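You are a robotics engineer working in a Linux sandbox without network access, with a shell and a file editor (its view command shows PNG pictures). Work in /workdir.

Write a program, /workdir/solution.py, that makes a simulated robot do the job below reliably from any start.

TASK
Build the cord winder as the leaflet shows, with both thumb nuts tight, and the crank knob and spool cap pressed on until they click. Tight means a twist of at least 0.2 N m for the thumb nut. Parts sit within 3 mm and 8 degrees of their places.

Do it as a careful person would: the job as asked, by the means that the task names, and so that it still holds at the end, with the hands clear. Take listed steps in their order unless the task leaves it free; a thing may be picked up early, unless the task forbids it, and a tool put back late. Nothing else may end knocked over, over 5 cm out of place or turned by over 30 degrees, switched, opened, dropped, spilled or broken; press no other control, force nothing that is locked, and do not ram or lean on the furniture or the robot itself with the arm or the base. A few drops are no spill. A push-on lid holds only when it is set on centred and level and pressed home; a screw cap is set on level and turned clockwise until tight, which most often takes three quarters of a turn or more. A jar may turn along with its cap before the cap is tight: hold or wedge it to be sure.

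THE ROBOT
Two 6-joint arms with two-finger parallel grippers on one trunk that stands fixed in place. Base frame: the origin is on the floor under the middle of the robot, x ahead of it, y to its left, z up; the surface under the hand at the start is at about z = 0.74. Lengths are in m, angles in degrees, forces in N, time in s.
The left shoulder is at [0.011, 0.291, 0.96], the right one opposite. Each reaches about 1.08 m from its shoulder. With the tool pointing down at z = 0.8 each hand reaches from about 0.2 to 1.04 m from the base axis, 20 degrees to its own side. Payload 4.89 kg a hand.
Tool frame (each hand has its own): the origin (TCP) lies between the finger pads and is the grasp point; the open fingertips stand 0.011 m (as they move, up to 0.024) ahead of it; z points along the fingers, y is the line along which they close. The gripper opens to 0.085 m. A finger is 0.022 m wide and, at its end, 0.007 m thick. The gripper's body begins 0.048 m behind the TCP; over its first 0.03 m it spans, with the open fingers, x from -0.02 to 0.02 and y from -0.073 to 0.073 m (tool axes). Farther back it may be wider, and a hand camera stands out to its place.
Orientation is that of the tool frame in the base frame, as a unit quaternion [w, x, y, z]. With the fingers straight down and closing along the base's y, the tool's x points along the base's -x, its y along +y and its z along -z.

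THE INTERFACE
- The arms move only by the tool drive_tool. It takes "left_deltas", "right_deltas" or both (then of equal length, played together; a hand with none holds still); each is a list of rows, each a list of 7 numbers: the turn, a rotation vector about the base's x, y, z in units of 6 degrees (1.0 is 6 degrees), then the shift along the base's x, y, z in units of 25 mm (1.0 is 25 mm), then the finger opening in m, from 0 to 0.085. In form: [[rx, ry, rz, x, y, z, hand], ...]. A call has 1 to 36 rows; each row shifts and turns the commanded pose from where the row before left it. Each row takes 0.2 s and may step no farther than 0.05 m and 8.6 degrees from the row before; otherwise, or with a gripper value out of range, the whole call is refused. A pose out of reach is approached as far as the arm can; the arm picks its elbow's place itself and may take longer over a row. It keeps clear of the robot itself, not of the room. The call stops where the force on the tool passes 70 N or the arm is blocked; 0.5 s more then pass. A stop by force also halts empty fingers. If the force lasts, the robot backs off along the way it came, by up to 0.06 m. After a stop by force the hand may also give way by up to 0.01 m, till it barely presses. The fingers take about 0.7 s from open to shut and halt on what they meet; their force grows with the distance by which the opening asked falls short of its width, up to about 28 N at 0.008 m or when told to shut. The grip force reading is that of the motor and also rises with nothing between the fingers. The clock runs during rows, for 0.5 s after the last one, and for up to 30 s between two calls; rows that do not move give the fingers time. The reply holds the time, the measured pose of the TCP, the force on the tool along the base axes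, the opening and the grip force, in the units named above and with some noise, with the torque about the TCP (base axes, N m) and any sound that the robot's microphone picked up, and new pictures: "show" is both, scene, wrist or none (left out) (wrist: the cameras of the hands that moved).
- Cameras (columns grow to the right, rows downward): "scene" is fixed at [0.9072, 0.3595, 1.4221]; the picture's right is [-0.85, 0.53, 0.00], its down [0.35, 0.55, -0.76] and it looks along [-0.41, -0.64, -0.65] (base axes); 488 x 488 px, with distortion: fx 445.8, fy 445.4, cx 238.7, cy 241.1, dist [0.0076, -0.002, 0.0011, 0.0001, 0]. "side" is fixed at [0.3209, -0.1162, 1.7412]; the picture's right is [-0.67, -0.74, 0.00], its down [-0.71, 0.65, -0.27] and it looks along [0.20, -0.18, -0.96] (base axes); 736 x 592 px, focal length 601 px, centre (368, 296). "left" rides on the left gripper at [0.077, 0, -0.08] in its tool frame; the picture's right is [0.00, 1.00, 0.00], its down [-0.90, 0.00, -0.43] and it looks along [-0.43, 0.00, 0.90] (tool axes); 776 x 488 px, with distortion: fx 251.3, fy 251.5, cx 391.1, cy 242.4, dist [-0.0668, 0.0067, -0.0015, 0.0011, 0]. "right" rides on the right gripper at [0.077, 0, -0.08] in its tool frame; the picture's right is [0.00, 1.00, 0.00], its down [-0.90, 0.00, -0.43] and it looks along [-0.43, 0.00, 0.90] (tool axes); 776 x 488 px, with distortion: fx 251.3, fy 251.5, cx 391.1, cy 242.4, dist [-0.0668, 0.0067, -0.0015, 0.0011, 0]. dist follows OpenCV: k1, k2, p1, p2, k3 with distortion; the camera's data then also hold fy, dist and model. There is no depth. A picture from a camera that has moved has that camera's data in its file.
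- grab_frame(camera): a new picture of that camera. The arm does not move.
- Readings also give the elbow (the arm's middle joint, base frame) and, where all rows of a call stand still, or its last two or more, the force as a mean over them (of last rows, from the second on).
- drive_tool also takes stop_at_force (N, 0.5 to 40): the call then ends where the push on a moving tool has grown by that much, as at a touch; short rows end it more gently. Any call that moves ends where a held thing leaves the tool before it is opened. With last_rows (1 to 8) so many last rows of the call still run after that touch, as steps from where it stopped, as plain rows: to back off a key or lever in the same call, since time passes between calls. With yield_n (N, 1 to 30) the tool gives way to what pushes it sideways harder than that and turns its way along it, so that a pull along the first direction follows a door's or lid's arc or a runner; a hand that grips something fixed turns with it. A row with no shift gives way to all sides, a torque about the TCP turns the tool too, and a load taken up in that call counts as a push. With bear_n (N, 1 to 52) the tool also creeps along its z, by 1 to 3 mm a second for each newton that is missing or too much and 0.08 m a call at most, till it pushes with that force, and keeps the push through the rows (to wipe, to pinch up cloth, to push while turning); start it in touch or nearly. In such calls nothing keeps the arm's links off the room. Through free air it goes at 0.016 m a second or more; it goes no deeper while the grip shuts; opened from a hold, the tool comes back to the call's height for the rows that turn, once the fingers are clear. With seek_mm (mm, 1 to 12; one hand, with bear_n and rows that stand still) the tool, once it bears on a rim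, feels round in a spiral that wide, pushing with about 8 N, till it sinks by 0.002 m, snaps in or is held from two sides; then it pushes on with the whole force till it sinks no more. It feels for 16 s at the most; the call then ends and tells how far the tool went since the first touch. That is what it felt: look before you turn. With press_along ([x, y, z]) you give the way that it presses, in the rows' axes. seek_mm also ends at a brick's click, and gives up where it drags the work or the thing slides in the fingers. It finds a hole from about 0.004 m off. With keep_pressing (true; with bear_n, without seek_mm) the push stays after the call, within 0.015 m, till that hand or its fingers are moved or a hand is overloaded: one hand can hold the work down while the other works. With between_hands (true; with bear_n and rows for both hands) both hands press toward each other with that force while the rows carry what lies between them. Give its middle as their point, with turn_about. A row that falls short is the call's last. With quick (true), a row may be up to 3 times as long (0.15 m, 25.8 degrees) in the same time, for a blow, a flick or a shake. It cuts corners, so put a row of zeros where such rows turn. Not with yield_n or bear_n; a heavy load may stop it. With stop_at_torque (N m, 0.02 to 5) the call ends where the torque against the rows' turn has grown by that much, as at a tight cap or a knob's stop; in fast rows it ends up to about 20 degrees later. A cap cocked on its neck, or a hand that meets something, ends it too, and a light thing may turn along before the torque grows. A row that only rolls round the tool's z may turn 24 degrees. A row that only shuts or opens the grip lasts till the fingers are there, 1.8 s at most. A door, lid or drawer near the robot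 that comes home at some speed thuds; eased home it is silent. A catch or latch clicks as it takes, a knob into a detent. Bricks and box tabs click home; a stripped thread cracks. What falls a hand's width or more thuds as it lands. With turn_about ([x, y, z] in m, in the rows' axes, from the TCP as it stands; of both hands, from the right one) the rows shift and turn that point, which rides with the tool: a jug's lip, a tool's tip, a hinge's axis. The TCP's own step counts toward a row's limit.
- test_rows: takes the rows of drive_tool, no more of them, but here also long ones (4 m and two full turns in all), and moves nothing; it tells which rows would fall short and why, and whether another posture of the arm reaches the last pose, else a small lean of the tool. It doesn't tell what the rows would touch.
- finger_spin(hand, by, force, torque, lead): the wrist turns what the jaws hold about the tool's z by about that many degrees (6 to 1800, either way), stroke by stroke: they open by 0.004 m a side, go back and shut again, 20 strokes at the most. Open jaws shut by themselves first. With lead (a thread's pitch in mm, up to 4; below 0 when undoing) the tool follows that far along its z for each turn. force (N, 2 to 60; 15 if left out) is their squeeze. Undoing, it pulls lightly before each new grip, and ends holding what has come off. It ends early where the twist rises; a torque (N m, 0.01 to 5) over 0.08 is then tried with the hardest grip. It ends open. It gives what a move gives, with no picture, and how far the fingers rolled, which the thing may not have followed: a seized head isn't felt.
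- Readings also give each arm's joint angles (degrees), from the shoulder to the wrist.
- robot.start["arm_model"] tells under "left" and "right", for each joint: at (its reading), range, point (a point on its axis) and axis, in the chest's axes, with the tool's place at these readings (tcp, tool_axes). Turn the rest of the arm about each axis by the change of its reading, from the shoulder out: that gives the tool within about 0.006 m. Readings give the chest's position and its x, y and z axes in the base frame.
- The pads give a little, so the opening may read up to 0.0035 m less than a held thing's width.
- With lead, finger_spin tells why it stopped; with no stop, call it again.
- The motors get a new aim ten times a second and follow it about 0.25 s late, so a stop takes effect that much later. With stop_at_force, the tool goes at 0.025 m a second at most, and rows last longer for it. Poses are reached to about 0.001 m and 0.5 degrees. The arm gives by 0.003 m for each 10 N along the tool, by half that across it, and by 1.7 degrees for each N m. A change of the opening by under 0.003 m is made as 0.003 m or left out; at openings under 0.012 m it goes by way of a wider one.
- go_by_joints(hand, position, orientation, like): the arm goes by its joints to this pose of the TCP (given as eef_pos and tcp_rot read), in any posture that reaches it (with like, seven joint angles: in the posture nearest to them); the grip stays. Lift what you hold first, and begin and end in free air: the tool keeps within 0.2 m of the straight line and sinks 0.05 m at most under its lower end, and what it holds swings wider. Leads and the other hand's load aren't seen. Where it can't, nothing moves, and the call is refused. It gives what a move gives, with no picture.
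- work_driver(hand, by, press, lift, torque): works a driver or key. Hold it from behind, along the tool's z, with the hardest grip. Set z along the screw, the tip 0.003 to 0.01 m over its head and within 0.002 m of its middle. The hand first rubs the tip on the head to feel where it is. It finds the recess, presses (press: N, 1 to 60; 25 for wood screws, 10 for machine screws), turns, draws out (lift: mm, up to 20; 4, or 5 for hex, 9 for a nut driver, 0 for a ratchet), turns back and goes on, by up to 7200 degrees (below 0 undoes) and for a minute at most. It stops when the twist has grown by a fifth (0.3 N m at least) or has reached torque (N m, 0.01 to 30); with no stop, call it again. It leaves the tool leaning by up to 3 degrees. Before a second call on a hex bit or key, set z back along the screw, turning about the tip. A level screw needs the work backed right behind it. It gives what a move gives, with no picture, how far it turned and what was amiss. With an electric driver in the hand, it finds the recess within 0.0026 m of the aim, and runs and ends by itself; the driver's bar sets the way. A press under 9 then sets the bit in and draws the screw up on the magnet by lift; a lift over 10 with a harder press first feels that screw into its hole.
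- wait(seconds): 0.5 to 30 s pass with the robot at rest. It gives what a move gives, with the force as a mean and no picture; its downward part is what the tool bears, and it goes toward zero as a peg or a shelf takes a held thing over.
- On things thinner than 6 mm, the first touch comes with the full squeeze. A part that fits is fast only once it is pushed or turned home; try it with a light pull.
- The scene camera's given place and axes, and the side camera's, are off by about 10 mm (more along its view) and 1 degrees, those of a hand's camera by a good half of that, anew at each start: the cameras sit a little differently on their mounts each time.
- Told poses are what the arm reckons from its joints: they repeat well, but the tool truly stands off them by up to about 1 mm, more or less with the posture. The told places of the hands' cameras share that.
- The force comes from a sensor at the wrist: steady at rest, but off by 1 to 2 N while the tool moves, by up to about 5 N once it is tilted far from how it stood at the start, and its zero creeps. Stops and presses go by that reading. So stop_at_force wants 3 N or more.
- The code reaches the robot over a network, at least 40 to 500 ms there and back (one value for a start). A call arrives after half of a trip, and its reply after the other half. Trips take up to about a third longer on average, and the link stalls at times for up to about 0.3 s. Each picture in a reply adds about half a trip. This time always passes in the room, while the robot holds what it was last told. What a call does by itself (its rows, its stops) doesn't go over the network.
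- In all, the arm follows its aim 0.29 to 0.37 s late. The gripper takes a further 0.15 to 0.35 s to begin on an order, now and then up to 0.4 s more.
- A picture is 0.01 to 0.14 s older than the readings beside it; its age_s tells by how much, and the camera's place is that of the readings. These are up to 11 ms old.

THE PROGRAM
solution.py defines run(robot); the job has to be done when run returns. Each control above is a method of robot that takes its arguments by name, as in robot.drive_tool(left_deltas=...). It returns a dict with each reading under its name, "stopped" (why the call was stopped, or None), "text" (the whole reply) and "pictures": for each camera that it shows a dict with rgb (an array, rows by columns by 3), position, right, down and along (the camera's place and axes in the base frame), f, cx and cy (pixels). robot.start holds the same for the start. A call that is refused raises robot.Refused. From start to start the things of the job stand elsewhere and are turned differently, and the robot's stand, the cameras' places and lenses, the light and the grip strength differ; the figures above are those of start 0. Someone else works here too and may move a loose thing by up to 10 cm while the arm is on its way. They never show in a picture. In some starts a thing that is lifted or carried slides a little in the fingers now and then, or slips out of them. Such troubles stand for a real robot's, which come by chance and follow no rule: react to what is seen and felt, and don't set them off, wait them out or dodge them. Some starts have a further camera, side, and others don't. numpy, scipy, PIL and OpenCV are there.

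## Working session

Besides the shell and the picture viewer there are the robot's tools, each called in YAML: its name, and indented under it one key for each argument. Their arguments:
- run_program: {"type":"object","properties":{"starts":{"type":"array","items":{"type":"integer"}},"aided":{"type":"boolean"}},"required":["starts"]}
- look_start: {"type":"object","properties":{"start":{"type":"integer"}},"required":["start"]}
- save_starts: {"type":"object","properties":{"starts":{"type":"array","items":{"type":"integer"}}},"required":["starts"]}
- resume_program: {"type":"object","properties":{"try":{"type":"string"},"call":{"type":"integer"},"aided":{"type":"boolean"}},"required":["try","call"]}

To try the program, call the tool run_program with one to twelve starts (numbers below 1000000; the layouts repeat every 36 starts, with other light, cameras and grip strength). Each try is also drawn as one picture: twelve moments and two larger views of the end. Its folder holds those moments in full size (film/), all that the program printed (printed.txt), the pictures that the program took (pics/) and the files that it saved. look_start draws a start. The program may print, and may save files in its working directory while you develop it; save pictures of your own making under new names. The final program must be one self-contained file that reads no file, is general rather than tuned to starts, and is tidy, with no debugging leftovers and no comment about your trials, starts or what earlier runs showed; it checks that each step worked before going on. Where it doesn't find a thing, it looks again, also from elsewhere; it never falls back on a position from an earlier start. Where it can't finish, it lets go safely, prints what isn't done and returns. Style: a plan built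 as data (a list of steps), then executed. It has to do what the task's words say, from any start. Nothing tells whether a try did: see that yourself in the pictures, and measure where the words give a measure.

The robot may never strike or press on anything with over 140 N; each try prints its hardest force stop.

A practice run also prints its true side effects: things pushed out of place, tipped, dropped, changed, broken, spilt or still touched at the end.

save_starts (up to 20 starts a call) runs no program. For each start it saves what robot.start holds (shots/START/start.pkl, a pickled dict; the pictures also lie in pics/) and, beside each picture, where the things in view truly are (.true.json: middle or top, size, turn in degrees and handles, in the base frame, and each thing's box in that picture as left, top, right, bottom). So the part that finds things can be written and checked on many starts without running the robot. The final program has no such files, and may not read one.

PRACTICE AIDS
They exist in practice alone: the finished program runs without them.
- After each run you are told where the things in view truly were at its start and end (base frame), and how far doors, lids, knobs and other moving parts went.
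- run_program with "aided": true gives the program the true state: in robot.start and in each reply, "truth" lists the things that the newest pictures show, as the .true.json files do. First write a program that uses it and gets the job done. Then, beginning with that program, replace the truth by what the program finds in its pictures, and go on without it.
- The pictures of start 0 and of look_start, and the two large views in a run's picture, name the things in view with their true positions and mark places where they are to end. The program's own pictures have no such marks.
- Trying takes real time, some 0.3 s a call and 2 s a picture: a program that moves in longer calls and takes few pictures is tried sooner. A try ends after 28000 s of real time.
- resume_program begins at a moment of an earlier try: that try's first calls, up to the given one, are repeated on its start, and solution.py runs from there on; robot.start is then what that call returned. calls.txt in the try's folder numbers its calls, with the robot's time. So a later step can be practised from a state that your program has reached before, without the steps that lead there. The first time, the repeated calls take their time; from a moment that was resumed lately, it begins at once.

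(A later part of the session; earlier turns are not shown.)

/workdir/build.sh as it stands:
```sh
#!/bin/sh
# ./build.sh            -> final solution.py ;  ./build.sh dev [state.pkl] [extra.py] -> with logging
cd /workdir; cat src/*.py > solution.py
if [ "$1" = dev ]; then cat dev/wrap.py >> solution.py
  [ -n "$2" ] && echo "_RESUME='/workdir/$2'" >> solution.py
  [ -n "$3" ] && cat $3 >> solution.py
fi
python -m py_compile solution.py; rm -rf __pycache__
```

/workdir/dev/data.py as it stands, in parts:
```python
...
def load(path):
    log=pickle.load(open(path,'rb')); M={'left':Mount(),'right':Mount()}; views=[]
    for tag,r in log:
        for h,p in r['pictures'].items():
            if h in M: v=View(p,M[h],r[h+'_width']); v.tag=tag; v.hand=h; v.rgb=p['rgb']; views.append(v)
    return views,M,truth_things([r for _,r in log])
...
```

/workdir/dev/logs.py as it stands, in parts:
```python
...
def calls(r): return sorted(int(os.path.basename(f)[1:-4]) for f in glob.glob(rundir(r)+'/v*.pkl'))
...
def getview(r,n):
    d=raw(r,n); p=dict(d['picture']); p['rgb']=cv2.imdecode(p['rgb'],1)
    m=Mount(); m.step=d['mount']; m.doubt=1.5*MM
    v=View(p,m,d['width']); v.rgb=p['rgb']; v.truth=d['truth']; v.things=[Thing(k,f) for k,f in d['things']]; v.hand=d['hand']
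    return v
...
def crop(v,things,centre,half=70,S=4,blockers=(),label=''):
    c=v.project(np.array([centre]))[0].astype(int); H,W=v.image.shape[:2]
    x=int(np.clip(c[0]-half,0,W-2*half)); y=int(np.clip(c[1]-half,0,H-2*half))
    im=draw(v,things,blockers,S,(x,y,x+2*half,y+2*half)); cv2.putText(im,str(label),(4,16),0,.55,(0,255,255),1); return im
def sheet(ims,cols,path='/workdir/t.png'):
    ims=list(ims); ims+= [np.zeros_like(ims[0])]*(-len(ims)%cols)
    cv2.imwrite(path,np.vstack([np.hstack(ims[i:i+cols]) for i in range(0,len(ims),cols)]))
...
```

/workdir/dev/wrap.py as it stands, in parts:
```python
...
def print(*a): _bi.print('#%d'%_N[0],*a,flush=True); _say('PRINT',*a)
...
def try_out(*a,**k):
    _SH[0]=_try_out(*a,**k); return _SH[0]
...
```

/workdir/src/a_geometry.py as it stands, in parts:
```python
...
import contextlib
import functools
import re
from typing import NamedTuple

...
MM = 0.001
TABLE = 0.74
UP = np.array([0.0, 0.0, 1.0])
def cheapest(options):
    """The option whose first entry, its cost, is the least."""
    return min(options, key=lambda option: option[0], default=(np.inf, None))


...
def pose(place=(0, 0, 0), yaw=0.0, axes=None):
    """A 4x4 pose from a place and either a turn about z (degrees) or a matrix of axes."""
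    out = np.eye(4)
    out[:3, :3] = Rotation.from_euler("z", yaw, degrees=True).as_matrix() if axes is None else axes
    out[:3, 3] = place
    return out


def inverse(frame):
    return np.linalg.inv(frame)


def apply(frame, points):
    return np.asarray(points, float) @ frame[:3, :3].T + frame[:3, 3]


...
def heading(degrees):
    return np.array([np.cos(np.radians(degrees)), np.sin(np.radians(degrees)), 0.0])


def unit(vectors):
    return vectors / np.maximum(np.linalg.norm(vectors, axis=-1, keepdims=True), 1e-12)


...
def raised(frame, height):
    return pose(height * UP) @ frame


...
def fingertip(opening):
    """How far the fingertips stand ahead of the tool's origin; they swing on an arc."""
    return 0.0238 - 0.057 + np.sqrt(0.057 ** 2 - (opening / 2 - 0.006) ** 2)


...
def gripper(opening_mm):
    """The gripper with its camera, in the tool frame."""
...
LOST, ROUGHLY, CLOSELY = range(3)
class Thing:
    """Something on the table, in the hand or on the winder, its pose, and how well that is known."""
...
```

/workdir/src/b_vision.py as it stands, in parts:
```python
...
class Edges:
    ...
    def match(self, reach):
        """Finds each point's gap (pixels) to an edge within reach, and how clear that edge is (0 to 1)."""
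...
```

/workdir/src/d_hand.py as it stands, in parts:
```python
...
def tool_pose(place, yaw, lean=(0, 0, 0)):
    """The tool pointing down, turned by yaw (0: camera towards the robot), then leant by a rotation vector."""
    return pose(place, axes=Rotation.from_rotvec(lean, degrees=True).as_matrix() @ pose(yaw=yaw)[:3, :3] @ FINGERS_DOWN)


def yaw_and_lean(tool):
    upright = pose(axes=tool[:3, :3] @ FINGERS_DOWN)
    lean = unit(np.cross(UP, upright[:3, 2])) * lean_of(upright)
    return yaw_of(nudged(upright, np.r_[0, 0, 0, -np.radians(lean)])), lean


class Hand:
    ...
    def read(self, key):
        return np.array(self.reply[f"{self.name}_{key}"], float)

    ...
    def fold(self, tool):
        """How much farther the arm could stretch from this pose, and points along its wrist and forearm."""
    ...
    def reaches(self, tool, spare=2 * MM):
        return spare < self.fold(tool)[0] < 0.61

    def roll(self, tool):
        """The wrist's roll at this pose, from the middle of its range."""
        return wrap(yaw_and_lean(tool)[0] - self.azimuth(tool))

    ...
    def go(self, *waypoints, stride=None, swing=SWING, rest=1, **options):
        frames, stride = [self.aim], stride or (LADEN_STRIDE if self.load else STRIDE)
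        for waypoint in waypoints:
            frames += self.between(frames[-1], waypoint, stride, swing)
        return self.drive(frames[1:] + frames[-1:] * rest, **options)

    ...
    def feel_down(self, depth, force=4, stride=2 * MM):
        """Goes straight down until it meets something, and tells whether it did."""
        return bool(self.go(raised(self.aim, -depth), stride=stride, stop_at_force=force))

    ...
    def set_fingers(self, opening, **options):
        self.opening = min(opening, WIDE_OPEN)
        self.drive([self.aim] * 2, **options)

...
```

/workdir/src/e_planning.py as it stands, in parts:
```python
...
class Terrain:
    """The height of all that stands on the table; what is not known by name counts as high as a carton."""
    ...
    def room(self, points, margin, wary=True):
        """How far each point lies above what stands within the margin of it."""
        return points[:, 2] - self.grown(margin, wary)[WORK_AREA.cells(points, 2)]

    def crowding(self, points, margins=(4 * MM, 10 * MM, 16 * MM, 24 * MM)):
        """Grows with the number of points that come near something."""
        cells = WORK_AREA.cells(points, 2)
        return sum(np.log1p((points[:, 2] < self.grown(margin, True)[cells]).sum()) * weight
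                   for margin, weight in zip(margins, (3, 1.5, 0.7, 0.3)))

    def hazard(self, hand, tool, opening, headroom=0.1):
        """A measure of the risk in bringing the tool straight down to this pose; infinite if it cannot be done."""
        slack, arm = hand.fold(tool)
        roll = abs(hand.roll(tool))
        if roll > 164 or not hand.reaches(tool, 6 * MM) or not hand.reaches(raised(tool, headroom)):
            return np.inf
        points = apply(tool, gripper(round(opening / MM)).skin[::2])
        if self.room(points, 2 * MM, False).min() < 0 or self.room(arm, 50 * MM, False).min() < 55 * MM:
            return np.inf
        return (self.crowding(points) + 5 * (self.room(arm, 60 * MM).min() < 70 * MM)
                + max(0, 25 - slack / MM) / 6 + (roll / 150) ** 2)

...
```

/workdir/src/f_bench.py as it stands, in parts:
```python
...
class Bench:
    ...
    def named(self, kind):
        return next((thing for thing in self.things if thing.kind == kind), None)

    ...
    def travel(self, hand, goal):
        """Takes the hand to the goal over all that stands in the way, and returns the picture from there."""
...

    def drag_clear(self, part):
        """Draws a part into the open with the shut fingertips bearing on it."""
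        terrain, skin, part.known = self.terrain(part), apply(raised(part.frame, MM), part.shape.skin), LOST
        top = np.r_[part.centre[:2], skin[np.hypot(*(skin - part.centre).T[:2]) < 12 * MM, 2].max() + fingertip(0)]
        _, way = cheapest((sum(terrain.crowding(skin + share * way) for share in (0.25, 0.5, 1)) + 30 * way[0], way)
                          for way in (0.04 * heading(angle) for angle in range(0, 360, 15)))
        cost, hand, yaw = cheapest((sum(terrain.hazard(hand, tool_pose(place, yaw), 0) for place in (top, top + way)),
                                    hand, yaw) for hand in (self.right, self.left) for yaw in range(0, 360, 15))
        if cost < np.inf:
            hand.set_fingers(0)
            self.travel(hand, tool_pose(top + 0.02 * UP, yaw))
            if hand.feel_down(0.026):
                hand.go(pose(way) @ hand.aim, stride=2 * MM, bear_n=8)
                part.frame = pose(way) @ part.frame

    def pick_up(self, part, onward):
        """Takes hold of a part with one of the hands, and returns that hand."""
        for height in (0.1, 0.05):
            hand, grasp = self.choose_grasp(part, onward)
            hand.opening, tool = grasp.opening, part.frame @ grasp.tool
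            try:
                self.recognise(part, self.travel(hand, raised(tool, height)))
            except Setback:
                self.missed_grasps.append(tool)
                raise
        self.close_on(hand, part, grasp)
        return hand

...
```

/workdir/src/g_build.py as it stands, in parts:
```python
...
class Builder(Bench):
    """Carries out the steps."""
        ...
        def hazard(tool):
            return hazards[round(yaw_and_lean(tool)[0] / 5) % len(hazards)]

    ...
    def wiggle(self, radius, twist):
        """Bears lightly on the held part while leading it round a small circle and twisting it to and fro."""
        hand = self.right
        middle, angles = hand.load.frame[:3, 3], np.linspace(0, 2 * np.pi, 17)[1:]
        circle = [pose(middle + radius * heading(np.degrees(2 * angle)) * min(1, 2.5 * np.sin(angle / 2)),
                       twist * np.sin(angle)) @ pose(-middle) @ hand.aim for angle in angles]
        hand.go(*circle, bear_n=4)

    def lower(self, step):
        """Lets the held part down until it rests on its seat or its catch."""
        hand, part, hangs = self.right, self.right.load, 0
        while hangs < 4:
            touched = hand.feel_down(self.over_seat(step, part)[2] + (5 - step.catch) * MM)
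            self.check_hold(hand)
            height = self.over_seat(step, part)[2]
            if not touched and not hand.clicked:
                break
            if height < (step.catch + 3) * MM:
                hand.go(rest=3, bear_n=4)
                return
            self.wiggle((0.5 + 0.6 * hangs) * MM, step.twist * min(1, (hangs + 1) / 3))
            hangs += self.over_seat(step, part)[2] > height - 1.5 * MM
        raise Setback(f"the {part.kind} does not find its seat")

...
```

View /workdir/t.png

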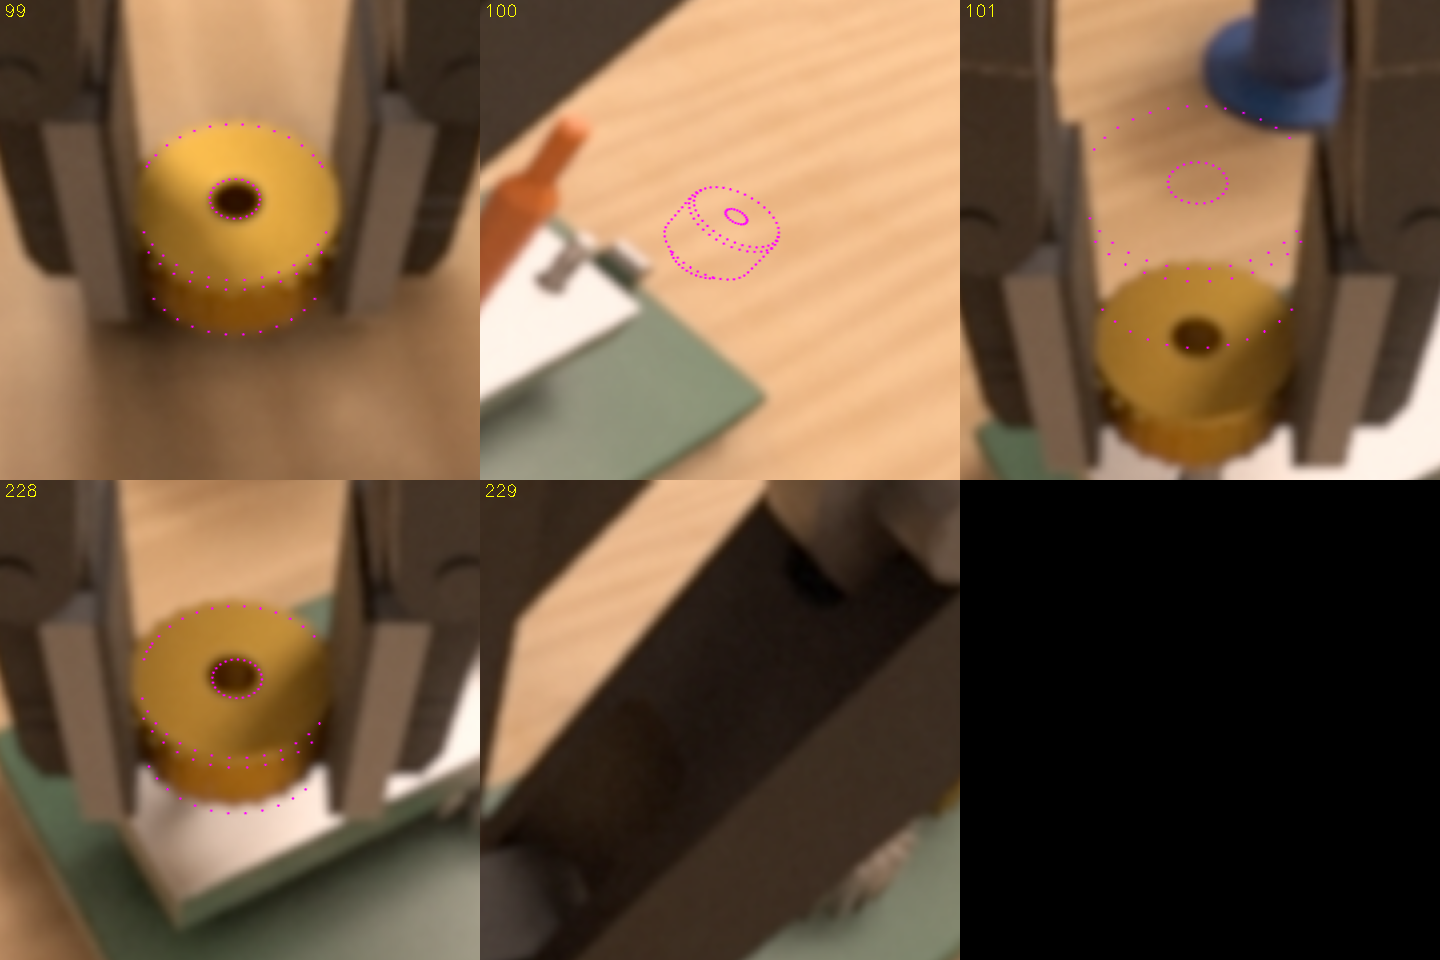

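```bash
cd /workdir; cat > dev/heldviews.py <<'E'
exec(open('/workdir/dev/logs.py').read())
import re
def heldviews(kind,runs='0[23]*'):
    """(run, view at the last look before lowering, part fitted, things)"""
    for f in sorted(glob.glob('/workdir/runs/%s/dev.log'%runs)):
        r=os.path.dirname(f); cs=calls(r); step=''
        for l in open(f):
            m=re.match(r'#(\d+) t\d+ (.*)',l)
            if not m: continue
            n,t=int(m[1]),m[2]
            if t.startswith('STEP'): step=t.split(' cpu')[0][5:]
            if t.strip().startswith('lowered') and step.endswith(kind):
                ks=[c for c in cs if c<=n][-2:]; v0,v=getview(r,ks[0]),getview(r,ks[1])
                part=min([x for x in v.things if x.kind==kind],key=lambda x:np.linalg.norm(x.middle-v0.tool[:3,3]))
                part.frame=v.tool@inverse(v0.tool)@part.frame
                try_out(part,[part.frame],[v],v.things)
                yield r,v,part,np.array([float(x) for x in re.findall(r'-?\d+\.?\d*',t)])
if __name__=='__main__':
    ims=[crop(v,[p],p.middle,40,6,v.things,r[-12:]) for r,v,p,d in heldviews(sys.argv[1],sys.argv[2])]
    sheet(ims[:9],3)
E
python dev/heldviews.py "thumb nut" "031*"
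```

```text
(no output)
```

View /workdir/t.png

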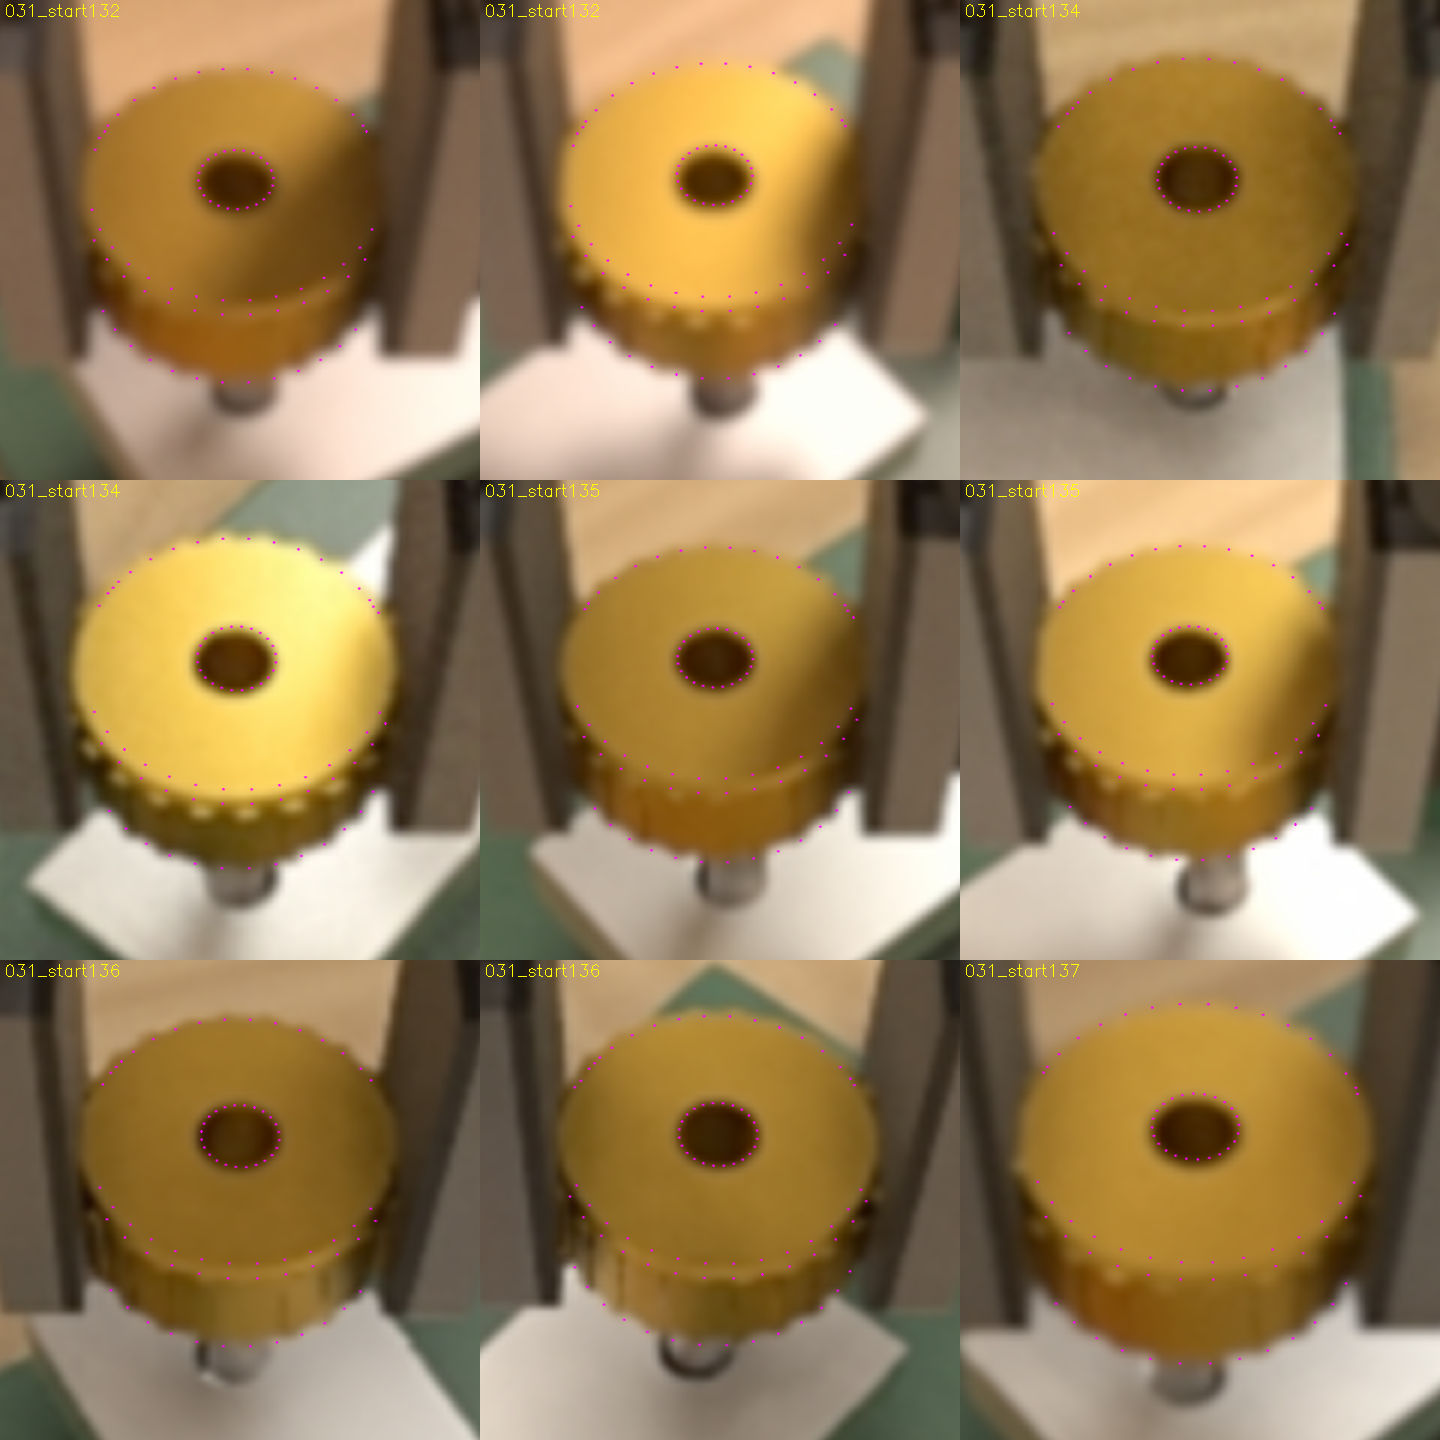

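```bash
cd /workdir; for r in 022_start18 026_start27; do echo == $r; grep -B24 -A1 "does not find" runs/$r/dev.log | cut -c1-170; done; for r in 027_start110 028_start120 029_start126; do echo == $r; cat runs/$r/printed.txt; done
```

```text
== 022_start18
#232 t703  confirmed  crank 0.75 [-0.1 -0.5 -0.1] yaw 179.8
#232 t703 STEP press_on crank knob cpu 100 rss 257
#233 t705  grasp crank knob right drawback 0 lean 0 roll 72
#234 t710  recognise crank knob  [0.3 0.7 2.5] 0.77
#234 t710  grasp crank knob right drawback 0 lean 0 roll 75
#235 t712  recognise crank knob  [ 0.1 -0.  -0.3] 0.76
#236 t716    drive_ right {'stop_at_force': 6} [ 660.2 -506.6  770.6] F [-0.4 -0.1  0.7] w42.9   
#237 t718  held crank knob w18.9 [ 0.2  0.1  0.2 -0.2  0.1 -0.4] 0.46
#238 t726  base [-0.2  0.1 -0.1] 0.75
#238 t726  hold True [ 1.1  1.3  0.  -0.   0.  -0.2] 0.65
#239 t728  base [-0.3 -0.  -0.1] 0.72
#239 t728  hold True [-0.  -0.  -0.  -0.   0.  -0.2] 0.59
#241 t731    drive_ right {'stop_at_force': 4} [ 800.  -118.   836.1] F [-0.5  0.2  1.3] w18.9  stopped in row 6 (right hand): force 
#242 t736    drive_ right {'bear_n': 4} [ 800.3 -118.   836. ] F [-0.4 -0.2  2.7] w18.9   
#242 t736  wiggle 0.5 0 sank 0.1
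#243 t737    drive_ right {'stop_at_force': 4} [ 800.6 -117.9  836.3] F [-0.7 -0.3  1.5] w18.9  stopped in row 3 (right hand): force 
#244 t741    drive_ right {'bear_n': 4} [ 800.5 -118.2  836.3] F [-0.5 -0.4  3.2] w18.9   
#244 t741  wiggle 1.1 0 sank -0.0
#245 t742    drive_ right {'stop_at_force': 4} [ 800.7 -118.3  836.3] F [-0.4  0.2  2.2] w18.9  stopped in row 3 (right hand): force 
#246 t747    drive_ right {'bear_n': 4} [ 800.3 -118.5  836.2] F [-0.8 -0.8  3.2] w18.9   
#246 t747  wiggle 1.7 0 sank 0.1
#247 t748    drive_ right {'stop_at_force': 4} [ 800.5 -118.6  836.2] F [-0.8  0.   1.3] w18.9  stopped in row 3 (right hand): force 
#248 t752    drive_ right {'bear_n': 4} [ 800.5 -118.5  836.1] F [-0.4 -0.7  5. ] w18.9   
#248 t752  wiggle 2.3 0 sank 0.1
#248 t752 PRINT Setback: the crank knob does not find its seat.
#249 t756  hold True [ 0.   0.   0.   0.   0.  -0.1] 0.69
== 026_start27
#146 t614  confirmed  idler gear 0.60 [0.1 0.4 2.7] yaw -153.5
#146 t614 STEP put_on bridge cpu 69 rss 136
#147 t616  grasp bridge right drawback 0 lean 0 roll -97
#148 t619  recognise bridge  [ 0.2 -0.5 -0.1] 0.85
#148 t619  grasp bridge right drawback 0 lean 0 roll -97
#149 t622  recognise bridge  [-0.2  0.  -0. ] 0.85
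#150 t626    drive_ right {'stop_at_force': 6} [ 492.7 -224.5  764.6] F [-0.7  0.4  1.3] w56.0   
#151 t628  held bridge w32.1 [-1.   0.1 -0.3  0.2  0.   0.2] 0.44
#152 t635  base [-0.7  0.5  0.1] 0.78
#152 t635  hold True [ 0.1  0.2 -0.   0.   0.   0.1] 0.49
#153 t637  base [-0.4  0.1 -0.1] 0.78
#153 t637  hold True [ 0. -0. -0. -0.  0. -0.] 0.50
#156 t645    drive_ right {'stop_at_force': 4} [ 652.4 -228.4  816.8] F [-0.6  0.1  1.3] w32.1  stopped in row 24 (right hand): force 
#157 t650    drive_ right {'bear_n': 4} [ 652.5 -228.9  816.9] F [0.6 0.7 3.5] w32.1   
#157 t650  wiggle 0.5 0 sank -0.1
#158 t651    drive_ right {'stop_at_force': 4} [ 652.5 -228.8  816.8] F [-0.5  0.   1.8] w32.1  stopped in row 3 (right hand): force 
#159 t655    drive_ right {'bear_n': 4} [ 652.1 -228.7  816.9] F [-0.2 -0.1  0.9] w32.1   
#159 t655  wiggle 1.1 1 sank -0.1
#160 t657    drive_ right {'stop_at_force': 4} [ 652.4 -228.7  816.8] F [-0.5  0.3  1.3] w32.1  stopped in row 3 (right hand): force 
#161 t661    drive_ right {'bear_n': 4} [ 652.2 -228.6  816.9] F [-0.6 -0.6  1. ] w32.1   
#161 t661  wiggle 1.7 2 sank -0.1
#162 t662    drive_ right {'stop_at_force': 4} [ 652.1 -229.   816.8] F [-0.8 -0.1  1.5] w32.1  stopped in row 3 (right hand): force 
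#163 t667    drive_ right {'bear_n': 4} [ 652.7 -228.9  816.8] F [-0.2 -0.2  3.4] w32.1   
#163 t667  wiggle 2.3 2 sank -0.0
#163 t667 PRINT Setback: the bridge does not find its seat.
#164 t672  hold True [-0.2 -0.1  0.  -0.   0.  -0.2] 0.50
== 027_start110
Setback: the bridge does not find its seat.
Setback: the crank knob does not find its seat.
Setback: the cord guide has slid in the fingers.
The cord winder is built.
== 028_start120
Setback: the large gear is not where it was.
Setback: the crank knob does not find its seat.
The cord winder is built.
== 029_start126
Setback: the bridge has slid in the fingers.
Setback: the bridge slipped from the fingers.
Setback: the crank slipped from the fingers.
Setback: the crank knob does not find its seat.
Setback: the spool cap does not find its seat.
The cord winder is built.
```

```bash
cd /workdir; cp -r src bak/src_031; python - <<'E'
import re
p='src/g_build.py'; s=open(p).read()
s=s.replace("""            self.wiggle((0.5 + 0.6 * hangs) * MM, step.twist * min(1, (hangs + 1) / 3))
""","""            if step.twist or hangs % 2 == 0:
                self.wiggle((0.5 + 0.6 * hangs) * MM, step.twist * min(1, (hangs + 1) / 3))
            else:
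                hand.go(bear_n=5, seek_mm=3)
""")
open(p,'w').write(s)
p='src/f_bench.py'; s=open(p).read()
a=s.index("    def drag_clear"); b=s.index("    def pick_up")
s=s[:a]+'''    def touches(self, hand, part):
        """Poses in which the shut fingertips bear on a part, each with its drawback; those that lean reach farther."""
        itself, corners = Terrain([part], self.clutter), apply(part.frame, part.shape.corners)
        nearest = corners[np.hypot(*(corners - hand.pivot).T[:2]).argmin()]
        for share, lean in itertools.product((0, 0.4, 0.75), (0, 30, 50, 57)):
            spot, tip = part.centre + share * (nearest - part.centre), (-11 * MM * (lean > 0), 0, fingertip(0))
            for yaw in range(0, 360, 15):
                tool = tool_pose(spot, yaw, lean * heading(yaw + 90)) @ pose(np.negative(tip))
                gap = itself.room(apply(tool, gripper(0).skin), 2 * MM, False).min()
                yield 10 * share + lean / 6, raised(tool, -gap)

    def drag_clear(self, part):
        """Draws a part into the open with the shut fingertips bearing on it."""
        terrain, skin, part.known = self.terrain(part), apply(raised(part.frame, MM), part.shape.skin), LOST
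        _, way = cheapest((sum(terrain.crowding(skin + share * way) for share in (0.25, 0.5, 1)) + 30 * way[0], way)
                          for way in (0.04 * heading(angle) for angle in range(0, 360, 15)))
        cost, hand, tool = cheapest(
            (drawback + terrain.hazard(hand, tool, 0) + terrain.hazard(hand, pose(way) @ tool, 0), hand, tool)
            for hand in (self.right, self.left) for drawback, tool in self.touches(hand, part))
        if cost < np.inf:
            hand.set_fingers(0)
            self.travel(hand, raised(tool, 0.02))
            if hand.feel_down(0.026):
                hand.go(pose(way) @ hand.aim, stride=2 * MM, bear_n=8, press_along=[0, 0, -1])
                part.frame = pose(way) @ part.frame

'''+s[b:]
open(p,'w').write(s)
p='src/a_geometry.py'; s=open(p).read()
s=s.replace("import functools\n","import functools\nimport itertools\n"); open(p,'w').write(s)
E
cat > /tmp/a.py <<'E'
exec(open('/workdir/dev/t_plan2.py').read().split("if __name__")[0])
np.set_printoptions(precision=1)
d=pickle.load(open('/workdir/runs/031_start133/state17.pkl','rb'))
b=Builder(Rb); b.things=[Thing(k,f,kn) for k,f,bu,kn in d['things']]; b.clutter=d['clutter']
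part=b.named('large gear'); part.frame=pose((1.078,-.0036,TABLE))
terrain=b.terrain(part); skin=apply(raised(part.frame, MM), part.shape.skin)
_, way = cheapest((sum(terrain.crowding(skin + share * way) for share in (0.25, 0.5, 1)) + 30 * way[0], way) for way in (0.04 * heading(angle) for angle in range(0, 360, 15)))
print('way',way*1000); t0=time.time()
for hand in (b.right,b.left):
    O=[(hand.fold(tool)[0],dr,tool) for dr,tool in b.touches(hand,part)]
    O.sort(key=lambda o:-o[0])
    for sl,dr,tool in O[:8]:
        tip=apply(tool,(-.011,0,fingertip(0)))
        print(hand.name,'slack %.1f'%(sl*1000),dr,'yaw/lean',yaw_and_lean(tool),'roll %.0f'%hand.roll(tool),'tip',tip*1000,terrain.hazard(hand,tool,0),terrain.hazard(hand,pose(way)@tool,0),'arm room %.0f'%(1000*terrain.room(hand.fold(tool)[1],50*MM,False).min()))
print(time.time()-t0)
E
python /tmp/a.py
```

```text
way [-40.   0.   0.]
right slack 7.6 17.0 yaw/lean (-149.99999999999997, array([ 28.5, -49.4,   0. ])) roll -161 tip [1059.5  -13.1  754.8] inf inf arm room 37
right slack 5.8 17.0 yaw/lean (-165.00000000000003, array([ 14.8, -55.1,   0. ])) roll 180 tip [1059.5  -13.1  754.8] inf inf arm room 10
right slack 2.4 15.833333333333334 yaw/lean (-150.0, array([ 25. , -43.3,   0. ])) roll -162 tip [1059.5  -13.1  759.6] inf 16.882551405119667 arm room 75
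right slack 0.7 15.833333333333334 yaw/lean (-165.00000000000003, array([ 12.9, -48.3,   0. ])) roll 180 tip [1059.5  -13.1  760.2] inf inf arm room 47
right slack 0.2 13.5 yaw/lean (-149.99999999999997, array([ 28.5, -49.4,   0. ])) roll -162 tip [1068.1   -8.7  769.6] inf inf arm room 52
right slack -1.4 13.5 yaw/lean (-165.00000000000003, array([ 14.8, -55.1,   0. ])) roll 180 tip [1068.1   -8.7  771. ] inf inf arm room 26
right slack -3.6 17.0 yaw/lean (-135.0, array([ 40.3, -40.3,   0. ])) roll -143 tip [1059.5  -13.1  754.8] inf inf arm room 42
right slack -6.2 12.333333333333334 yaw/lean (-150.0, array([ 25. , -43.3,   0. ])) roll -162 tip [1068.1   -8.7  770.2] inf 16.726967264524035 arm room 85
left slack 5.0 17.0 yaw/lean (150.0, array([-28.5, -49.4,   0. ])) roll 162 tip [1059.5    5.9  754.8] inf 1.1717401549715643 arm room 86
left slack 2.9 17.0 yaw/lean (165.0, array([-14.8, -55.1,   0. ])) roll -179 tip [1059.5    5.9  754.8] inf inf arm room 85
left slack -0.3 15.833333333333334 yaw/lean (150.0, array([-25. , -43.3,   0. ])) roll 162 tip [1059.5    5.9  759.6] inf 1.177823684697671 arm room 124
left slack -2.2 15.833333333333334 yaw/lean (165.0, array([-12.9, -48.3,   0. ])) roll -179 tip [1059.5    5.9  760.2] inf inf arm room 123
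left slack -2.3 13.5 yaw/lean (150.0, array([-28.5, -49.4,   0. ])) roll 162 tip [1068.1    1.5  770.3] inf 1.1742219648801342 arm room 102
left slack -4.2 13.5 yaw/lean (165.0, array([-14.8, -55.1,   0. ])) roll -179 tip [1068.1    1.5  771.9] inf inf arm room 102
left slack -5.4 17.0 yaw/lean (135.0, array([-40.3, -40.3,   0. ])) roll 143 tip [1059.5    5.9  758. ] inf 5.920055537700403 arm room 94
left slack -8.8 12.333333333333334 yaw/lean (150.0, array([-25. , -43.3,   0. ])) roll 162 tip [1068.1    1.5  770.7] inf 1.1801844996790285 arm room 125
0.6283133029937744
```

```bash
cd /workdir; python - <<'E'
p='src/f_bench.py'; s=open(p).read()
a=s.index("    def touches"); b=s.index("    def drag_clear")
s=s[:a]+'''    def touches(self, hand, part):
        """Poses in which the shut fingertips bear on a part, each with its drawback; those that lean reach farther."""
        itself, corners = Terrain([part], self.clutter), apply(part.frame, part.shape.corners)
        nearest = corners[np.hypot(*(corners - hand.pivot).T[:2]).argmin()]
        hinge = unit(np.cross(part.centre - hand.pivot, UP))
        for share, lean, yaw in itertools.product((0, 0.4, 0.8), (0, 30, 45, 55), range(0, 360, 15)):
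            tool = tool_pose((0, 0, 0), yaw, lean * hinge)
            body = apply(tool, gripper(0).skin)
            shift = part.centre + share * (nearest - part.centre) - body[body[:, 2] < body[:, 2].min() + MM].mean(0)
            yield 10 * share + lean / 6, raised(pose(shift) @ tool, -itself.room(body + shift, 2 * MM, False).min())

'''+s[b:]
open(p,'w').write(s)
E
sed -i 's/tip=apply(tool,(-.011,0,fingertip(0)))/bd=apply(tool,gripper(0).skin); tip=bd[bd[:,2].argmin()]/; s/O\[:8\]/O[:12]/' /tmp/a.py; python /tmp/a.py
```

```text
way [-40.   0.   0.]
right slack 8.4 17.166666666666664 yaw/lean (-165.00000000000003, array([ 20.8, -50.9,   0. ])) roll -178 tip [1059.1  -16.6  754.2] inf inf arm room 33
right slack 7.9 17.166666666666664 yaw/lean (180.0, array([ 20.8, -50.9,   0. ])) roll 167 tip [1058.4  -14.8  754.1] inf inf arm room 34
right slack 7.8 17.166666666666664 yaw/lean (-149.99999999999997, array([ 20.8, -50.9,   0. ])) roll -163 tip [1056.8  -10.9  750.1] inf 19.073033471914744 arm room 42
right slack 7.6 17.166666666666664 yaw/lean (-120.00000000000001, array([ 20.8, -50.9,   0. ])) roll -133 tip [1058.   -13.6  753.8] inf 9.243663491501673 arm room 34
right slack 7.3 17.166666666666664 yaw/lean (-135.0, array([ 20.8, -50.9,   0. ])) roll -148 tip [1057.6  -12.9  750.1] inf 15.27681273707703 arm room 43
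right slack 7.2 17.166666666666664 yaw/lean (165.0, array([ 20.8, -50.9,   0. ])) roll 152 tip [1058.2  -14.   751.5] inf 14.722454669559568 arm room 44
right slack 6.3 17.166666666666664 yaw/lean (-105.00000000000001, array([ 20.8, -50.9,   0. ])) roll -118 tip [1052.3  -11.   757. ] inf inf arm room 37
right slack 5.5 17.166666666666664 yaw/lean (75.0, array([ 20.8, -50.9,   0. ])) roll 62 tip [1053.7  -11.7  758.5] inf inf arm room 39
right slack 5.2 17.166666666666664 yaw/lean (150.0, array([ 20.8, -50.9,   0. ])) roll 137 tip [1056.5  -18.4  756.6] inf 11.158137412525011 arm room 49
right slack 5.2 17.166666666666664 yaw/lean (-30.00000000000003, array([ 20.8, -50.9,   0. ])) roll -43 tip [1056.5  -18.4  756.6] inf 11.155648852104726 arm room 49
right slack 3.6 17.166666666666664 yaw/lean (-75.00000000000003, array([ 20.8, -50.9,   0. ])) roll -88 tip [1059.3  -17.3  763.7] inf inf arm room 31
right slack 3.5 17.166666666666664 yaw/lean (119.99999999999999, array([ 20.8, -50.9,   0. ])) roll 107 tip [1056.7  -11.1  763. ] inf 6.270895538601362 arm room 55
left slack 5.7 17.166666666666664 yaw/lean (165.0, array([-21.1, -50.8,   0. ])) roll 179 tip [1059.2    9.6  754.3] inf inf arm room 95
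left slack 5.3 17.166666666666664 yaw/lean (180.0, array([-21.1, -50.8,   0. ])) roll -166 tip [1058.4    7.6  755.3] inf inf arm room 97
left slack 5.1 17.166666666666664 yaw/lean (135.0, array([-21.1, -50.8,   0. ])) roll 149 tip [1057.6    5.7  753.8] inf 0.9894619856179642 arm room 95
left slack 5.0 17.166666666666664 yaw/lean (150.0, array([-21.1, -50.8,   0. ])) roll 163 tip [1056.9    3.9  750.1] inf inf arm room 91
left slack 4.9 17.166666666666664 yaw/lean (119.99999999999999, array([-21.1, -50.8,   0. ])) roll 134 tip [1058.     6.4  754. ] inf 0.8027166442885251 arm room 96
left slack 4.8 17.166666666666664 yaw/lean (-165.00000000000003, array([-21.1, -50.8,   0. ])) roll -151 tip [1058.2    6.8  753.6] inf 1.0099271507936598 arm room 95
left slack 3.5 17.166666666666664 yaw/lean (-150.0, array([-21.1, -50.8,   0. ])) roll -136 tip [1056.    12.6  756.6] inf 0.8195391477047852 arm room 98
left slack 2.7 17.166666666666664 yaw/lean (-75.00000000000003, array([-21.1, -50.8,   0. ])) roll -61 tip [1053.7    4.5  758.5] inf 0.16314662954462206 arm room 100
left slack 2.7 17.166666666666664 yaw/lean (105.00000000000001, array([-21.1, -50.8,   0. ])) roll 119 tip [1053.7    4.5  758.5] inf 0.6337527023008924 arm room 100
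left slack 2.7 17.166666666666664 yaw/lean (29.999999999999993, array([-21.1, -50.8,   0. ])) roll 44 tip [1056.5   11.2  758.4] inf 0.08719040393247514 arm room 100
left slack 0.8 17.166666666666664 yaw/lean (59.99999999999999, array([-21.1, -50.8,   0. ])) roll 74 tip [1056.7    3.9  763.2] inf 0.24454711628340245 arm room 104
left slack 0.8 17.166666666666664 yaw/lean (-120.00000000000001, array([-21.1, -50.8,   0. ])) roll -106 tip [1056.5    3.3  763.2] inf 0.49730101346274064 arm room 104
0.6107227802276611
```

```bash
cd /workdir; python - <<'E'
p='src/f_bench.py'; s=open(p).read()
a=s.index("    def touches"); b=s.index("    def drag_clear")
s=s[:a]+'''    def touches(self, hand, part):
        """Poses in which the shut fingertips bear on a part, each with its drawback; those that lean reach farther."""
        itself, corners = Terrain([part], self.clutter), apply(part.frame, part.shape.corners)
        nearest = corners[np.hypot(*(corners - hand.pivot).T[:2]).argmin()]
        hinge, skin = unit(np.cross(part.centre - hand.pivot, UP)), gripper(0).skin
        for share, lean, yaw in itertools.product((0, 0.4, 0.8), (0, 30, 45, 55), range(0, 360, 15)):
            tool = tool_pose(part.centre + share * (nearest - part.centre), yaw, lean * hinge)
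            tips = skin[skin[:, 2] > fingertip(0) - MM] @ tool[:3, :3].T
            tool = pose(-tips[tips[:, 2] < tips[:, 2].min() + MM].mean(0)) @ tool
            yield 10 * share + lean / 6, raised(tool, -itself.room(apply(tool, skin), 2 * MM, False).min())

'''+s[b:]
open(p,'w').write(s)
p='src/e_planning.py'; s=open(p).read()
s=s.replace("not hand.reaches(tool, 6 * MM)","not hand.reaches(tool, 4 * MM)"); open(p,'w').write(s)
E
cat >> /tmp/a.py <<'E'
cost, hand, tool = cheapest((drawback + terrain.hazard(hand, tool, 0) + terrain.hazard(hand, pose(way) @ tool, 0), hand, tool) for hand in (b.right, b.left) for drawback, tool in b.touches(hand, part))
print(cost,hand.name,tool[:3,3]*1000,yaw_and_lean(tool),hand.roll(tool),time.time()-t0)
E
python /tmp/a.py | tail -14; ./build.sh dev
```

```text
left slack 6.9 17.166666666666664 yaw/lean (75.0, array([-21.1, -50.8,   0. ])) roll 89 tip [1050.1    9.1  750.1] 3.3745961859421794 0.3581260192877792 arm room 91
left slack 6.9 17.166666666666664 yaw/lean (-105.00000000000001, array([-21.1, -50.8,   0. ])) roll -91 tip [1050.1    9.1  750.1] 3.389238772915354 0.361878870953758 arm room 91
left slack 6.7 17.166666666666664 yaw/lean (59.99999999999999, array([-21.1, -50.8,   0. ])) roll 73 tip [1050.7   10.5  748.4] 3.2899453399721823 0.24225527375142958 arm room 90
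left slack 6.7 17.166666666666664 yaw/lean (-120.00000000000001, array([-21.1, -50.8,   0. ])) roll -107 tip [1050.7   10.5  748.4] 3.55889241634266 0.5009888445288625 arm room 90
left slack 6.0 17.166666666666664 yaw/lean (-15.000000000000002, array([-21.1, -50.8,   0. ])) roll -1 tip [923.7  61.2 740. ] inf inf arm room 97
left slack 6.0 17.166666666666664 yaw/lean (-30.00000000000003, array([-21.1, -50.8,   0. ])) roll -17 tip [924.9  63.8 740. ] inf inf arm room 97
left slack 5.7 17.166666666666664 yaw/lean (165.0, array([-21.1, -50.8,   0. ])) roll 179 tip [1059.2    9.6  754.3] inf inf arm room 95
left slack 5.5 17.166666666666664 yaw/lean (45.00000000000001, array([-21.1, -50.8,   0. ])) roll 58 tip [1053.    14.   748.8] 3.3965496150812418 0.1539807551273649 arm room 91
left slack 5.5 17.166666666666664 yaw/lean (-135.0, array([-21.1, -50.8,   0. ])) roll -122 tip [1053.    14.   748.8] 3.905000504334572 0.6522115957610043 arm room 91
left slack 5.5 17.166666666666664 yaw/lean (89.99999999999999, array([-21.1, -50.8,   0. ])) roll 104 tip [1049.2    5.   749.3] 3.7278592943840665 0.48776785756941976 arm room 91
left slack 5.5 17.166666666666664 yaw/lean (-90.00000000000001, array([-21.1, -50.8,   0. ])) roll -76 tip [1049.2    5.   749.3] 3.5025591892579047 0.25159875524117953 arm room 91
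left slack 5.4 17.166666666666664 yaw/lean (-75.00000000000003, array([-21.1, -50.8,   0. ])) roll -61 tip [1049.4    2.5  754.8] 3.439852486043883 0.16203508927452648 arm room 97
0.5363659858703613
20.60533846742546 left [1047.8   12.   778. ] (14.999999999999996, array([-21.1, -50.8,   0. ])) 28.601740464248167 1.4248909950256348
```

run_program:
  starts: [133,132]
  aided: true

```text
start 133: the program ran to its end; ended at 1109 s after 359 calls; force stops 0; side effects: none; picture: runs/033_start133/film.png
truly, at the start (base frame, m): winder base middle [0.857, -0.245, 0.764], turned -92.0 degrees; large gear middle [1.021, -0.025, 0.758], turned 166.0 degrees; idler gear middle [0.9, 0.058, 0.745], turned 149.0 degrees; spindle gear middle [0.808, -0.049, 0.778], turned -131.0 degrees; gear bridge middle [0.73, -0.147, 0.745], turned -97.0 degrees; crank middle [0.647, -0.439, 0.755], turned 12.0 degrees; empty spool middle [0.686, -0.309, 0.76], turned 119.0 degrees; cord guide middle [0.806, -0.599, 0.766], turned -34.0 degrees; thumb nut middle [0.975, 0.158, 0.747], turned -23.0 degrees; thumb nut middle [0.861, -0.035, 0.747], turned -4.0 degrees; crank knob middle [0.75, -0.299, 0.754], turned -118.0 degrees; spool cap middle [0.94, -0.263, 0.747], turned 53.0 degrees; blue lock plunger middle [0.775, 0.345, 0.756], turned -108.0 degrees; green lock plunger middle [0.755, 0.415, 0.756], turned -84.0 degrees
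truly, at the end (base frame, m): winder base middle [0.857, -0.245, 0.764], turned -92.0 degrees; large gear middle [0.859, -0.198, 0.774], turned 147.0 degrees; idler gear middle [0.857, -0.245, 0.76], turned -175.0 degrees; spindle gear middle [0.856, -0.277, 0.793], turned -93.0 degrees; gear bridge middle [0.858, -0.228, 0.772], turned -92.0 degrees; crank middle [0.86, -0.181, 0.794], turned 86.0 degrees; empty spool middle [0.856, -0.278, 0.799], turned 147.0 degrees; cord guide middle [0.853, -0.359, 0.78], turned -92.0 degrees; thumb nut middle [0.854, -0.322, 0.784], turned 4.0 degrees; thumb nut middle [0.861, -0.134, 0.784], turned 72.0 degrees; crank knob middle [0.862, -0.161, 0.806], turned -99.0 degrees; spool cap middle [0.856, -0.277, 0.828], turned 59.0 degrees; mug middle [0.08, -0.75, 0.907], turned 110.0 degrees
#69 Setback: the idler gear slipped from the fingers.
#321 Setback: the cord guide slipped from the fingers.
#357 The cord winder is built.

start 132: the program ran to its end; ended at 954 s after 323 calls; force stops 0; side effects: none; picture: runs/033_start132/film.png
truly, at the start (base frame, m): winder base middle [0.831, -0.219, 0.764], turned 90.0 degrees; large gear middle [0.858, 0.12, 0.758], turned 121.0 degrees; idler gear middle [0.941, -0.306, 0.745], turned -102.0 degrees; spindle gear middle [0.927, -0.397, 0.778], turned 21.0 degrees; gear bridge middle [0.702, -0.467, 0.745], turned -49.0 degrees; crank middle [0.869, -0.554, 0.755], turned -91.0 degrees; empty spool middle [0.717, -0.236, 0.76], turned -89.0 degrees; cord guide middle [0.865, -0.642, 0.766], turned 123.0 degrees; thumb nut middle [0.829, -0.038, 0.747], turned 121.0 degrees; thumb nut middle [0.946, 0.136, 0.747], turned -2.0 degrees; crank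 knob middle [0.97, -0.531, 0.754], turned 129.0 degrees; spool cap middle [0.965, -0.464, 0.747], turned 173.0 degrees; blue lock plunger middle [0.775, 0.295, 0.756], turned -108.0 degrees; green lock plunger middle [0.755, 0.365, 0.756], turned -84.0 degrees; yellow lock plunger middle [0.855, 0.29, 0.756], turned -75.0 degrees; white lock plunger middle [0.835, 0.365, 0.756], turned -80.0 degrees
truly, at the end (base frame, m): winder base middle [0.83, -0.22, 0.764], turned 91.0 degrees; large gear middle [0.831, -0.267, 0.774], turned 150.0 degrees; idler gear middle [0.83, -0.22, 0.76], turned -155.0 degrees; spindle gear middle [0.83, -0.188, 0.793], turned 36.0 degrees; gear bridge middle [0.831, -0.237, 0.772], turned 91.0 degrees; crank middle [0.831, -0.284, 0.793], turned -89.0 degrees; empty spool middle [0.83, -0.188, 0.799], turned -84.0 degrees; cord guide middle [0.829, -0.104, 0.78], turned 90.0 degrees; thumb nut middle [0.832, -0.331, 0.784], turned 169.0 degrees; thumb nut middle [0.829, -0.143, 0.784], turned 36.0 degrees; crank knob middle [0.832, -0.304, 0.806], turned 172.0 degrees; spool cap middle [0.83, -0.188, 0.828], turned -171.0 degrees; mug middle [0.08, -0.8, 0.907], turned 110.0 degrees
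#26 Setback: the large gear slipped from the fingers.
#321 The cord winder is built.
```

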